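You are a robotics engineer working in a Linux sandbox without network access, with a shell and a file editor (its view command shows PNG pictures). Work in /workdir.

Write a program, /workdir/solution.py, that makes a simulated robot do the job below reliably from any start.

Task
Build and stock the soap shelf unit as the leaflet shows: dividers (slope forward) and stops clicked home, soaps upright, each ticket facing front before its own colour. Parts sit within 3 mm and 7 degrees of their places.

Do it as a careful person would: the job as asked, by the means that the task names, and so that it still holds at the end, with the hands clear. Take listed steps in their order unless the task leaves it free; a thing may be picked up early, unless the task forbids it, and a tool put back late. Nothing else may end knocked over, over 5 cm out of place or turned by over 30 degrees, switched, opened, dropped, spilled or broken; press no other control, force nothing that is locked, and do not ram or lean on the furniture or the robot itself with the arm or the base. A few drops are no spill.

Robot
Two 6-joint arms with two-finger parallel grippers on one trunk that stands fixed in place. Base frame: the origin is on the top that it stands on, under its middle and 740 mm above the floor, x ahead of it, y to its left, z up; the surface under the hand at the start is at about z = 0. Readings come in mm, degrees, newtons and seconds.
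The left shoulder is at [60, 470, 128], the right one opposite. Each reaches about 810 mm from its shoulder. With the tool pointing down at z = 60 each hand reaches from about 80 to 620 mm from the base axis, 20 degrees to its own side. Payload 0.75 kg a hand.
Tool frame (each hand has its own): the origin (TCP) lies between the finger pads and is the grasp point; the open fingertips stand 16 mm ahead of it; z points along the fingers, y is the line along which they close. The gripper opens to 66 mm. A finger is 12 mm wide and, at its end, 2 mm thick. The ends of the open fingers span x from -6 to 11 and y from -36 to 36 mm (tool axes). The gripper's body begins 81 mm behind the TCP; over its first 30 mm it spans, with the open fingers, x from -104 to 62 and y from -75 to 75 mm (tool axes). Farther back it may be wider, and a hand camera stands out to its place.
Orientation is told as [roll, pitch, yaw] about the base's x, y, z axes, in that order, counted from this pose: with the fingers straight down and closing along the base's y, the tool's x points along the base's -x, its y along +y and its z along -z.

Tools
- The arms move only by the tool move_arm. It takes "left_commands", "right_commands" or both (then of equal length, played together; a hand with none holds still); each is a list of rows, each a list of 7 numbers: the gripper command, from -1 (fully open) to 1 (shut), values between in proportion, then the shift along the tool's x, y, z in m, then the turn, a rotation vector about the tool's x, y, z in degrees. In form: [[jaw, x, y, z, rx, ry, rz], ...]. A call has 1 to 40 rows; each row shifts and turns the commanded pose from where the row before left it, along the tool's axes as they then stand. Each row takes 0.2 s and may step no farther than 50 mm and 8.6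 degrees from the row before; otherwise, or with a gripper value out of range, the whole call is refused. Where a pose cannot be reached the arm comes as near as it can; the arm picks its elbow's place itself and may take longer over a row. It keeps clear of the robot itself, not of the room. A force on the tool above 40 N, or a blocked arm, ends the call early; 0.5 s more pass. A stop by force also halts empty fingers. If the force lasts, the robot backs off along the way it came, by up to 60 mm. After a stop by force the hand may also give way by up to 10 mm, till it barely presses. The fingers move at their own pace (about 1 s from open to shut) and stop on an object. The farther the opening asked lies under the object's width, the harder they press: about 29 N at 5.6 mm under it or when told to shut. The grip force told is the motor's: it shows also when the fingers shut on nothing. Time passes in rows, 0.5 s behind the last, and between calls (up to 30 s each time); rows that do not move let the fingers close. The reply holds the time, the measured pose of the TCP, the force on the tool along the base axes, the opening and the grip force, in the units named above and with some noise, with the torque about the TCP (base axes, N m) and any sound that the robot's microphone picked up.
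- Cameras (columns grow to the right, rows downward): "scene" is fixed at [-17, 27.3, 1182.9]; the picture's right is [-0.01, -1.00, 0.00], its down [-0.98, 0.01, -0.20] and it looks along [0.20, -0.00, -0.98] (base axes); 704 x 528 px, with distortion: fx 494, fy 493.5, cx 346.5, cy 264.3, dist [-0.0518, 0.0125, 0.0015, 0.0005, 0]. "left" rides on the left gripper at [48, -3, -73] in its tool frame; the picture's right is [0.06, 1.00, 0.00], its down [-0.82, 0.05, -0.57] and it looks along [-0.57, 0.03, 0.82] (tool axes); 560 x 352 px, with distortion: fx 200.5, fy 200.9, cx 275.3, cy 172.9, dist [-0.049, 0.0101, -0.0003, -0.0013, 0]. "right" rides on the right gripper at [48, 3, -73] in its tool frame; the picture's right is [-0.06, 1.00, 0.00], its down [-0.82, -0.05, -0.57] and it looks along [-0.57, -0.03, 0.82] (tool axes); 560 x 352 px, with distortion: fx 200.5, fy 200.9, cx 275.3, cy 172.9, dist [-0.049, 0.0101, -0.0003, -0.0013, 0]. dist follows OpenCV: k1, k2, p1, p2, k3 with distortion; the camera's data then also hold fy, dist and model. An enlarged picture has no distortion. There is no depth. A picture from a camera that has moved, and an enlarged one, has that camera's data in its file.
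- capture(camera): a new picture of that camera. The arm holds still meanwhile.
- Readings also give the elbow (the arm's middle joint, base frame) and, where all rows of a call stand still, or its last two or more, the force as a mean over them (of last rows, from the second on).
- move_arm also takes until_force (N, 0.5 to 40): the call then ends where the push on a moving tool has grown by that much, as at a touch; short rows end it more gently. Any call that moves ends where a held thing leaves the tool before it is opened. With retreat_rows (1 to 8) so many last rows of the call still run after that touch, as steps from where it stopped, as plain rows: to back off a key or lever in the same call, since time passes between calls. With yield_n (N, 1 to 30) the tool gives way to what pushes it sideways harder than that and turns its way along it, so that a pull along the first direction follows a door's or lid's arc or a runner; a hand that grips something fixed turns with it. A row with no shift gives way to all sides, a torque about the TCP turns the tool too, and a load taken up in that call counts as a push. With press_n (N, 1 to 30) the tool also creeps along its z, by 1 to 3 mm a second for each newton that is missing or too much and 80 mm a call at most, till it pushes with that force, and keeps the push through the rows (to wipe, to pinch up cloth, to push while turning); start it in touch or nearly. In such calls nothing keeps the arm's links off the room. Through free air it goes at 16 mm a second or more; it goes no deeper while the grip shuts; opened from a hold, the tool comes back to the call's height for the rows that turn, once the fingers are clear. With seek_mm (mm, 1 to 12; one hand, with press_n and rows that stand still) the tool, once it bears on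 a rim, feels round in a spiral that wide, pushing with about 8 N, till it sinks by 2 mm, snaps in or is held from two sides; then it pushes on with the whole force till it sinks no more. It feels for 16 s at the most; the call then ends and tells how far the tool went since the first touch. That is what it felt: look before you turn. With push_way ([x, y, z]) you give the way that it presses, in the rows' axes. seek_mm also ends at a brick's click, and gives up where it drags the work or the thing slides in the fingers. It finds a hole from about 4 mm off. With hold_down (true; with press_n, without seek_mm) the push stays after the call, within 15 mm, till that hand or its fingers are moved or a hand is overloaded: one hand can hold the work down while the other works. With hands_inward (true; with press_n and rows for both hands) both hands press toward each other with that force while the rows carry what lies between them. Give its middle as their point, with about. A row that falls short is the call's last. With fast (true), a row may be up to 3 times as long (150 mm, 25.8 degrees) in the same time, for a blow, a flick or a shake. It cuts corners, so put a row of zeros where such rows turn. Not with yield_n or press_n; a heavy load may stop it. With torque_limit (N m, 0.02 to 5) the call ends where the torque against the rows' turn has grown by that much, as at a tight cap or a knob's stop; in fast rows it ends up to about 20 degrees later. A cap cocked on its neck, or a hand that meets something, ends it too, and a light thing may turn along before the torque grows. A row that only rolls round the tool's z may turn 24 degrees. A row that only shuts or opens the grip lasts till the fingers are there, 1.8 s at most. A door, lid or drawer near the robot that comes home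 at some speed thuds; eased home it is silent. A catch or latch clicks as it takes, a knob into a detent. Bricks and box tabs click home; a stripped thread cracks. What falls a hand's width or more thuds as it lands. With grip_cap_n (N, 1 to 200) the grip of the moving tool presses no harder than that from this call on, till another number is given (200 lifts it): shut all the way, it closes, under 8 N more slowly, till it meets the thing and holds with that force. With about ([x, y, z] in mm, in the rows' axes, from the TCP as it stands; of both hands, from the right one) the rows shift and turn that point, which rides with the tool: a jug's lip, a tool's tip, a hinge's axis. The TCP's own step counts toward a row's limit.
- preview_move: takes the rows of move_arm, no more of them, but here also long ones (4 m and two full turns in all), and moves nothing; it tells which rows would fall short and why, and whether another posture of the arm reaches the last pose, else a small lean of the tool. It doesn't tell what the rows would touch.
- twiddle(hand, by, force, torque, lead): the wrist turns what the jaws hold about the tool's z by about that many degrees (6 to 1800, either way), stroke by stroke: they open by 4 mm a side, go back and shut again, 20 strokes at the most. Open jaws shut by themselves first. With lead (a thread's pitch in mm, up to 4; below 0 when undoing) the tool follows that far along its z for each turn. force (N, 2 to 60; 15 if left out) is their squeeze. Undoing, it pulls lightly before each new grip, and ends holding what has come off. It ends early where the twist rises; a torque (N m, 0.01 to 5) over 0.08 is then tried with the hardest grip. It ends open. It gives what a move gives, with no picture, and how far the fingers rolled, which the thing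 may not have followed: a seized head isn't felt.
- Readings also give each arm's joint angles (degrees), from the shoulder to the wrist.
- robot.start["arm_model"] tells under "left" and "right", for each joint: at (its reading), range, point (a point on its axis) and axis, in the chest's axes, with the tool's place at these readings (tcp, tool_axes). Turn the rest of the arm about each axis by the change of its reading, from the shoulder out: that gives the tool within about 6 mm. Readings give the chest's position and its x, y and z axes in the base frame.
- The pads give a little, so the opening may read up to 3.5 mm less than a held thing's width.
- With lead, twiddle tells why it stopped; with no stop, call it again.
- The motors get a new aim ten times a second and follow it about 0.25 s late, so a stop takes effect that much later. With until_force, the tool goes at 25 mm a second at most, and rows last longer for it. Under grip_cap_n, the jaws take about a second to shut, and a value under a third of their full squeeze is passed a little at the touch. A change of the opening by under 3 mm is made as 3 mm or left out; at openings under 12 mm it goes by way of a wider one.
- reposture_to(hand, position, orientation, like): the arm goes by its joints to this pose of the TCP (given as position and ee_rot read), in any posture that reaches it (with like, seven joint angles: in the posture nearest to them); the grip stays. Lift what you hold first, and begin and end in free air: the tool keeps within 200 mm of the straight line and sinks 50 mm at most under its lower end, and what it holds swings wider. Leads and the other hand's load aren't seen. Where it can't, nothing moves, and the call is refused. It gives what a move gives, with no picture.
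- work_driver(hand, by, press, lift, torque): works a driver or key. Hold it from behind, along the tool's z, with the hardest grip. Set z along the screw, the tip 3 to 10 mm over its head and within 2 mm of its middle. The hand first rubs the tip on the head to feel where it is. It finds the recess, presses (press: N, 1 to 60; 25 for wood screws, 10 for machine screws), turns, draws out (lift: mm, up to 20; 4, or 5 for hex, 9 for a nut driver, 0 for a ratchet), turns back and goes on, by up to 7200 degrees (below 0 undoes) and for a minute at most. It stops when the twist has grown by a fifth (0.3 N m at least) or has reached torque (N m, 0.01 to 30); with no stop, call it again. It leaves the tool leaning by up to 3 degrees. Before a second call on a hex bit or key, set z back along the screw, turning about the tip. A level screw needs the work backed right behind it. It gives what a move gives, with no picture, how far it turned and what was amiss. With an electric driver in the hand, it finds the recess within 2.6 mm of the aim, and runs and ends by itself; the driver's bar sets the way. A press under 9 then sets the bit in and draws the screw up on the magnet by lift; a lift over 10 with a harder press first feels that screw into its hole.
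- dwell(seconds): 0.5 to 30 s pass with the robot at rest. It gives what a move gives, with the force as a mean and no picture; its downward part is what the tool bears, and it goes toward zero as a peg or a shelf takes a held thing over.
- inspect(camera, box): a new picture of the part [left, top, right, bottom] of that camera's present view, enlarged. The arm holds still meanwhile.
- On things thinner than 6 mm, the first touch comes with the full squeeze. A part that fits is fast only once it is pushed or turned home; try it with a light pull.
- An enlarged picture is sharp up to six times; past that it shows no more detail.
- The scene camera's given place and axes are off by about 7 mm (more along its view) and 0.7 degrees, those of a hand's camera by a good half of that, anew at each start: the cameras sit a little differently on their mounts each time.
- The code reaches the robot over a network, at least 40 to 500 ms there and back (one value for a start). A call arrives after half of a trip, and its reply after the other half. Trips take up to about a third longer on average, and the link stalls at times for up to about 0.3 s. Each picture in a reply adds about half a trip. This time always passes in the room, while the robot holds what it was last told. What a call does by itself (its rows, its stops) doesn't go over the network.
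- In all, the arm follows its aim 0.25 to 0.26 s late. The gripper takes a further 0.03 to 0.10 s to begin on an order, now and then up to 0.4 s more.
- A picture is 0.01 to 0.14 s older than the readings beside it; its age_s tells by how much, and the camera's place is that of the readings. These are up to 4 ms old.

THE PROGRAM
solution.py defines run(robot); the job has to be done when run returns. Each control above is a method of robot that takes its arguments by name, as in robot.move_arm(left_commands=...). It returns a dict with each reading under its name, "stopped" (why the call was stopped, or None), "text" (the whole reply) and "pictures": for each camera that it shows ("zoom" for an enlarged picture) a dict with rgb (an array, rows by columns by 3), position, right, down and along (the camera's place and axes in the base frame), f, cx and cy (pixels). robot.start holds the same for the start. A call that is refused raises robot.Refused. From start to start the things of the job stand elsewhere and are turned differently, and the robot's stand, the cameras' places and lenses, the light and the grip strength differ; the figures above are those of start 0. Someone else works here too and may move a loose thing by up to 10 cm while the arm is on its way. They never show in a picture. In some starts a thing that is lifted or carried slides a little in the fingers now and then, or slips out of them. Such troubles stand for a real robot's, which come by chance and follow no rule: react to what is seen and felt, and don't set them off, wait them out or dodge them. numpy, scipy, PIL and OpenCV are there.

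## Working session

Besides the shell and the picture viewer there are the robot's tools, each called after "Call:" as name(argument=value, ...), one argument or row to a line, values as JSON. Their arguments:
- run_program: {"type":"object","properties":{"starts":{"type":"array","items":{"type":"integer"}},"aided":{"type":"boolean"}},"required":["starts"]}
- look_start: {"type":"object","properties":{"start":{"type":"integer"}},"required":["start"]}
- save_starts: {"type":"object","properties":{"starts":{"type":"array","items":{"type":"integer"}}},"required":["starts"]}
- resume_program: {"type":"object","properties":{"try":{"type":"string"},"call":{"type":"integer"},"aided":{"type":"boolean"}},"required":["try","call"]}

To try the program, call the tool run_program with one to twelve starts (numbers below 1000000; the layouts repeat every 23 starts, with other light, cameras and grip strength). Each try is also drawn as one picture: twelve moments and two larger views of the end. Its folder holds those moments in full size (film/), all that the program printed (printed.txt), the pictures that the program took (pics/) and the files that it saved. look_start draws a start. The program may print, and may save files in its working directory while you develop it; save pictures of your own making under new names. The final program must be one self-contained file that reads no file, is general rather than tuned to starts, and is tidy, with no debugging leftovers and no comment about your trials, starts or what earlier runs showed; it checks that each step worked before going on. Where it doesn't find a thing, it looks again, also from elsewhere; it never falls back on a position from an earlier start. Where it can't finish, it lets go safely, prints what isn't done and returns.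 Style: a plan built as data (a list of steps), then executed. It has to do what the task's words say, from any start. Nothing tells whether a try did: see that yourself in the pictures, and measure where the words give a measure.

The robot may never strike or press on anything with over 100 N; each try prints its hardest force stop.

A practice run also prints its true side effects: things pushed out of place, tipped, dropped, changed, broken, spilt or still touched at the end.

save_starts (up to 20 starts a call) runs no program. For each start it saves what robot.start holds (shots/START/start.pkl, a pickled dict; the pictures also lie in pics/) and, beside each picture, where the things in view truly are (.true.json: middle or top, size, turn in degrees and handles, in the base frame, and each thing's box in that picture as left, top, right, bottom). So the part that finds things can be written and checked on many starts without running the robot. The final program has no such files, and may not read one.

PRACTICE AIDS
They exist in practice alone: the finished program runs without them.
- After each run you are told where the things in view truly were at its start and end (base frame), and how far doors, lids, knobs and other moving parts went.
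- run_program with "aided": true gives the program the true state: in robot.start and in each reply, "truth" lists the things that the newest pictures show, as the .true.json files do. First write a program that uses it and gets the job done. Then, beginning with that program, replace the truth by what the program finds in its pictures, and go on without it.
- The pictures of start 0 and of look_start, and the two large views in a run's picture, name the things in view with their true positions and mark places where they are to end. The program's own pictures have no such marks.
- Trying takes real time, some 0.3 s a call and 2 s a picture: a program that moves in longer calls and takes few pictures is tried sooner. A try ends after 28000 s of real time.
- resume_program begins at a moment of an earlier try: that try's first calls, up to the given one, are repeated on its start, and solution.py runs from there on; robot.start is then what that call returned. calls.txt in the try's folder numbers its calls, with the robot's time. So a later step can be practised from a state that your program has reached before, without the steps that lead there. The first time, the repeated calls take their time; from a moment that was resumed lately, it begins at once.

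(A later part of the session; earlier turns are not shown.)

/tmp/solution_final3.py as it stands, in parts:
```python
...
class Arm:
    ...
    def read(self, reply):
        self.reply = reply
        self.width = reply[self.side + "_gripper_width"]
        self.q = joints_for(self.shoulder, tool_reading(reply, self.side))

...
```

```bash
cd /workdir; cmp solution.py /tmp/solution_final4.py && echo same4; diff /tmp/solution_final3.py /tmp/solution_final4.py; wc -l solution.py; cat /tmp/ends.py
```

```text
same4
1193a1194
> TIPPED_BACK = frame((-15.4, 0, DECK + 7.9), turn(1, 35.6))
1483a1485,1495
>     def find_tipped(self):
>         """Note the soaps in the base that have tipped back, and lie between the two stops of their lanes."""
>         base = self.frame_of("base")
>         soaps = [part for part in self.parts if part.shape.kind == "soap" and part.holder == "base" and part.upright]
>         picture = self.zoom_on("scene", self.capture("scene"), BASE, base, 30) if soaps else None
>         for part in soaps:
>             tipped = flat(0, part.pose[1, 3]) @ TIPPED_BACK
>             stands, lies = self.agreements("scene", picture, part, [base @ part.pose, base @ tipped])
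>             if lies > max(stands + 0.15, 0.6):
>                 part.pose, part.home = tipped, False
> 
1752c1764
<         """The best carry for a part already in a hand, if any: to its place, or else to a halt."""
---
>         """The best carry for a part already in a hand, if any: to its place if it has one, or else to a halt."""
1754c1766
<         for each in [place] + self.halts_for(part, slots):
---
>         for each in filter(None, [place, *self.halts_for(part, slots)]):
1777c1789,1790
<         """Joint angles up, across as low as is clear of everything, and down to a tool frame."""
---
>         """Joint angles up, across as low as is clear of everything, and down to a tool frame.
>         A soap is held gently and may come to hang lower, so it is given more room beneath it."""
1779a1793
>         headroom = 15 * bool(arm.load and arm.load.shape.kind == "soap" and distance(start, goal) >= 80)
1794c1808
<                 best = (room, arm.line([up], 20) + [a, b, b] + arm.line([goal], 25, over))
---
>                 best = (room, level)
1797c1811,1812
<         return best[1]
---
>         up, over = (raised(tool, max(best[1] + headroom - height, 0)) for tool, height in zip((start, goal), heights))
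>         return arm.line([up], 20) + [arm.joints(up)] + [arm.joints(over)] * 2 + arm.line([goal], 25, over)
2191a2207
>         self.room.find_tipped()
2230,2231c2246,2249
<         slots = [place for kind, place in SLOTS if kind == step.shape.kind and place is not step.place
<                  and not self.room.occupant(place.holder, place.pose)]
---
>         def slots_for(shape):
>             return [place for kind, place in SLOTS if kind == shape.kind and place is not step.place
>                     and not self.room.occupant(place.holder, place.pose)]
> 
2233,2234d2250
<             if arm.load and arm.load.shape is step.shape and (hop := self.planner.onward_hop(arm, step.place, slots)):
<                 return hop
2235a2252,2254
>                 due = arm.load.shape is step.shape and not self.room.occupant(step.place.holder, step.place.pose)
>                 if hop := self.planner.onward_hop(arm, step.place if due else None, slots_for(arm.load.shape)):
>                     return hop
2237c2256
<         return self.planner.next_hop(self.parts_for(step), self.place_for(step), slots)
---
>         return self.planner.next_hop(self.parts_for(step), self.place_for(step), slots_for(step.shape))
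2240c2259,2260
<         """Make one carry toward a step."""
---
>         """Make one carry toward a step, or first toward an earlier one whose soap no longer stands in its place."""
>         step = next((other for other in STOCKING if other.stage < step.stage and not self.done(other, np.inf)), step)
2354 solution.py
"""montage of the unit in the last review picture of each run"""
import sys,glob; sys.path.insert(0,'/workdir')
from dev import *; from lib import *
ims=[]
for d in sorted(sum((glob.glob('/workdir/runs/%s*'%a) for a in sys.argv[1:]),[])):
    f=sorted(glob.glob(d+'/film/*.png'))[-1];im=Image.open(d+'/film.png').convert('RGB')
    o=np.array(Image.open(f).convert('RGB'));h,w=o.shape[:2]
    o=cv2.resize(o[int(h*.25):int(h*.7),int(w*.25):int(w*.75)],(480,324),interpolation=cv2.INTER_CUBIC);cv2.putText(o,d.split('/')[-1],(5,20),0,.6,(255,255,0),2);ims.append(o)
while len(ims)%4: ims.append(ims[0]*0)
Image.fromarray(np.vstack([np.hstack(ims[i:i+4]) for i in range(0,len(ims),4)])).save('/tmp/ends.png')
```

```bash
cd /workdir; cp /tmp/solution_final3.py solution.py; cmp solution.py /tmp/solution_final3.py && echo restored; python3 -c "import ast;ast.parse(open('solution.py').read());print('parses')"; ls -d runs/05[2-9]*; ls $(ls -d runs/052* | head -1); for d in runs/052*; do echo "== $d"; tail -n 3 $d/printed.txt; done; python3 /tmp/ends.py 052
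```

```text
restored
parses
runs/052_start149
runs/052_start150
runs/052_start151
runs/052_start152
runs/052_start153
runs/052_start154
runs/052_start155
runs/052_start156
runs/052_start157
runs/052_start158
runs/052_start159
runs/052_start160
runs/054_start149
calls.txt
film
film.png
pics
printed.txt
solution.py
== runs/052_start149
Stopped early: back orange soap: the right arm was stopped: stopped in row 5 (right hand): the held thing left the tool; the commanded pose is now the measured one.
Not done: back orange soap, back green soap, back pink soap.
== runs/052_start150
The unit is built and stocked.
== runs/052_start151
The unit is built and stocked.
== runs/052_start152
The unit is built and stocked.
== runs/052_start153
The unit is built and stocked.
== runs/052_start154
The unit is built and stocked.
== runs/052_start155
The unit is built and stocked.
== runs/052_start156
The unit is built and stocked.
== runs/052_start157
The unit is built and stocked.
== runs/052_start158
The unit is built and stocked.
== runs/052_start159
The unit is built and stocked.
== runs/052_start160
The unit is built and stocked.
```

View /tmp/ends.png

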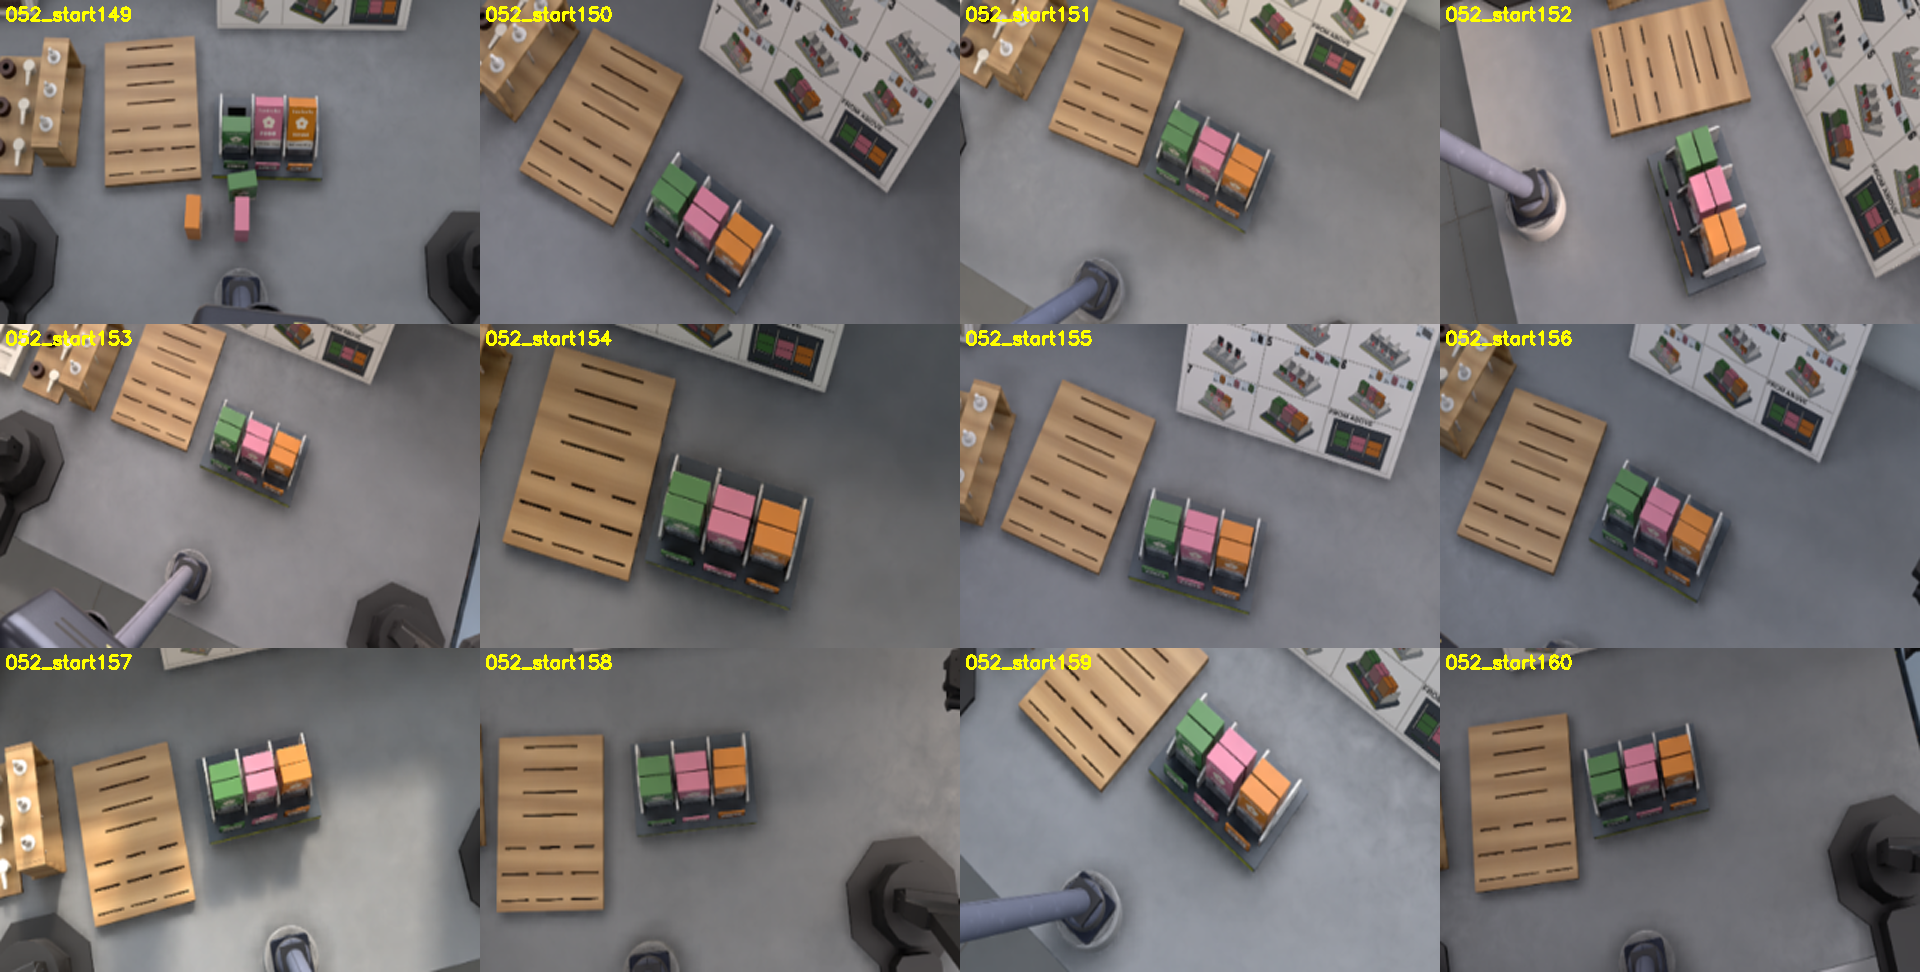

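```bash
cd /workdir; cmp solution.py runs/052_start160/solution.py && echo "identical to the version run on 149-160"
```

```text
identical to the version run on 149-160
```

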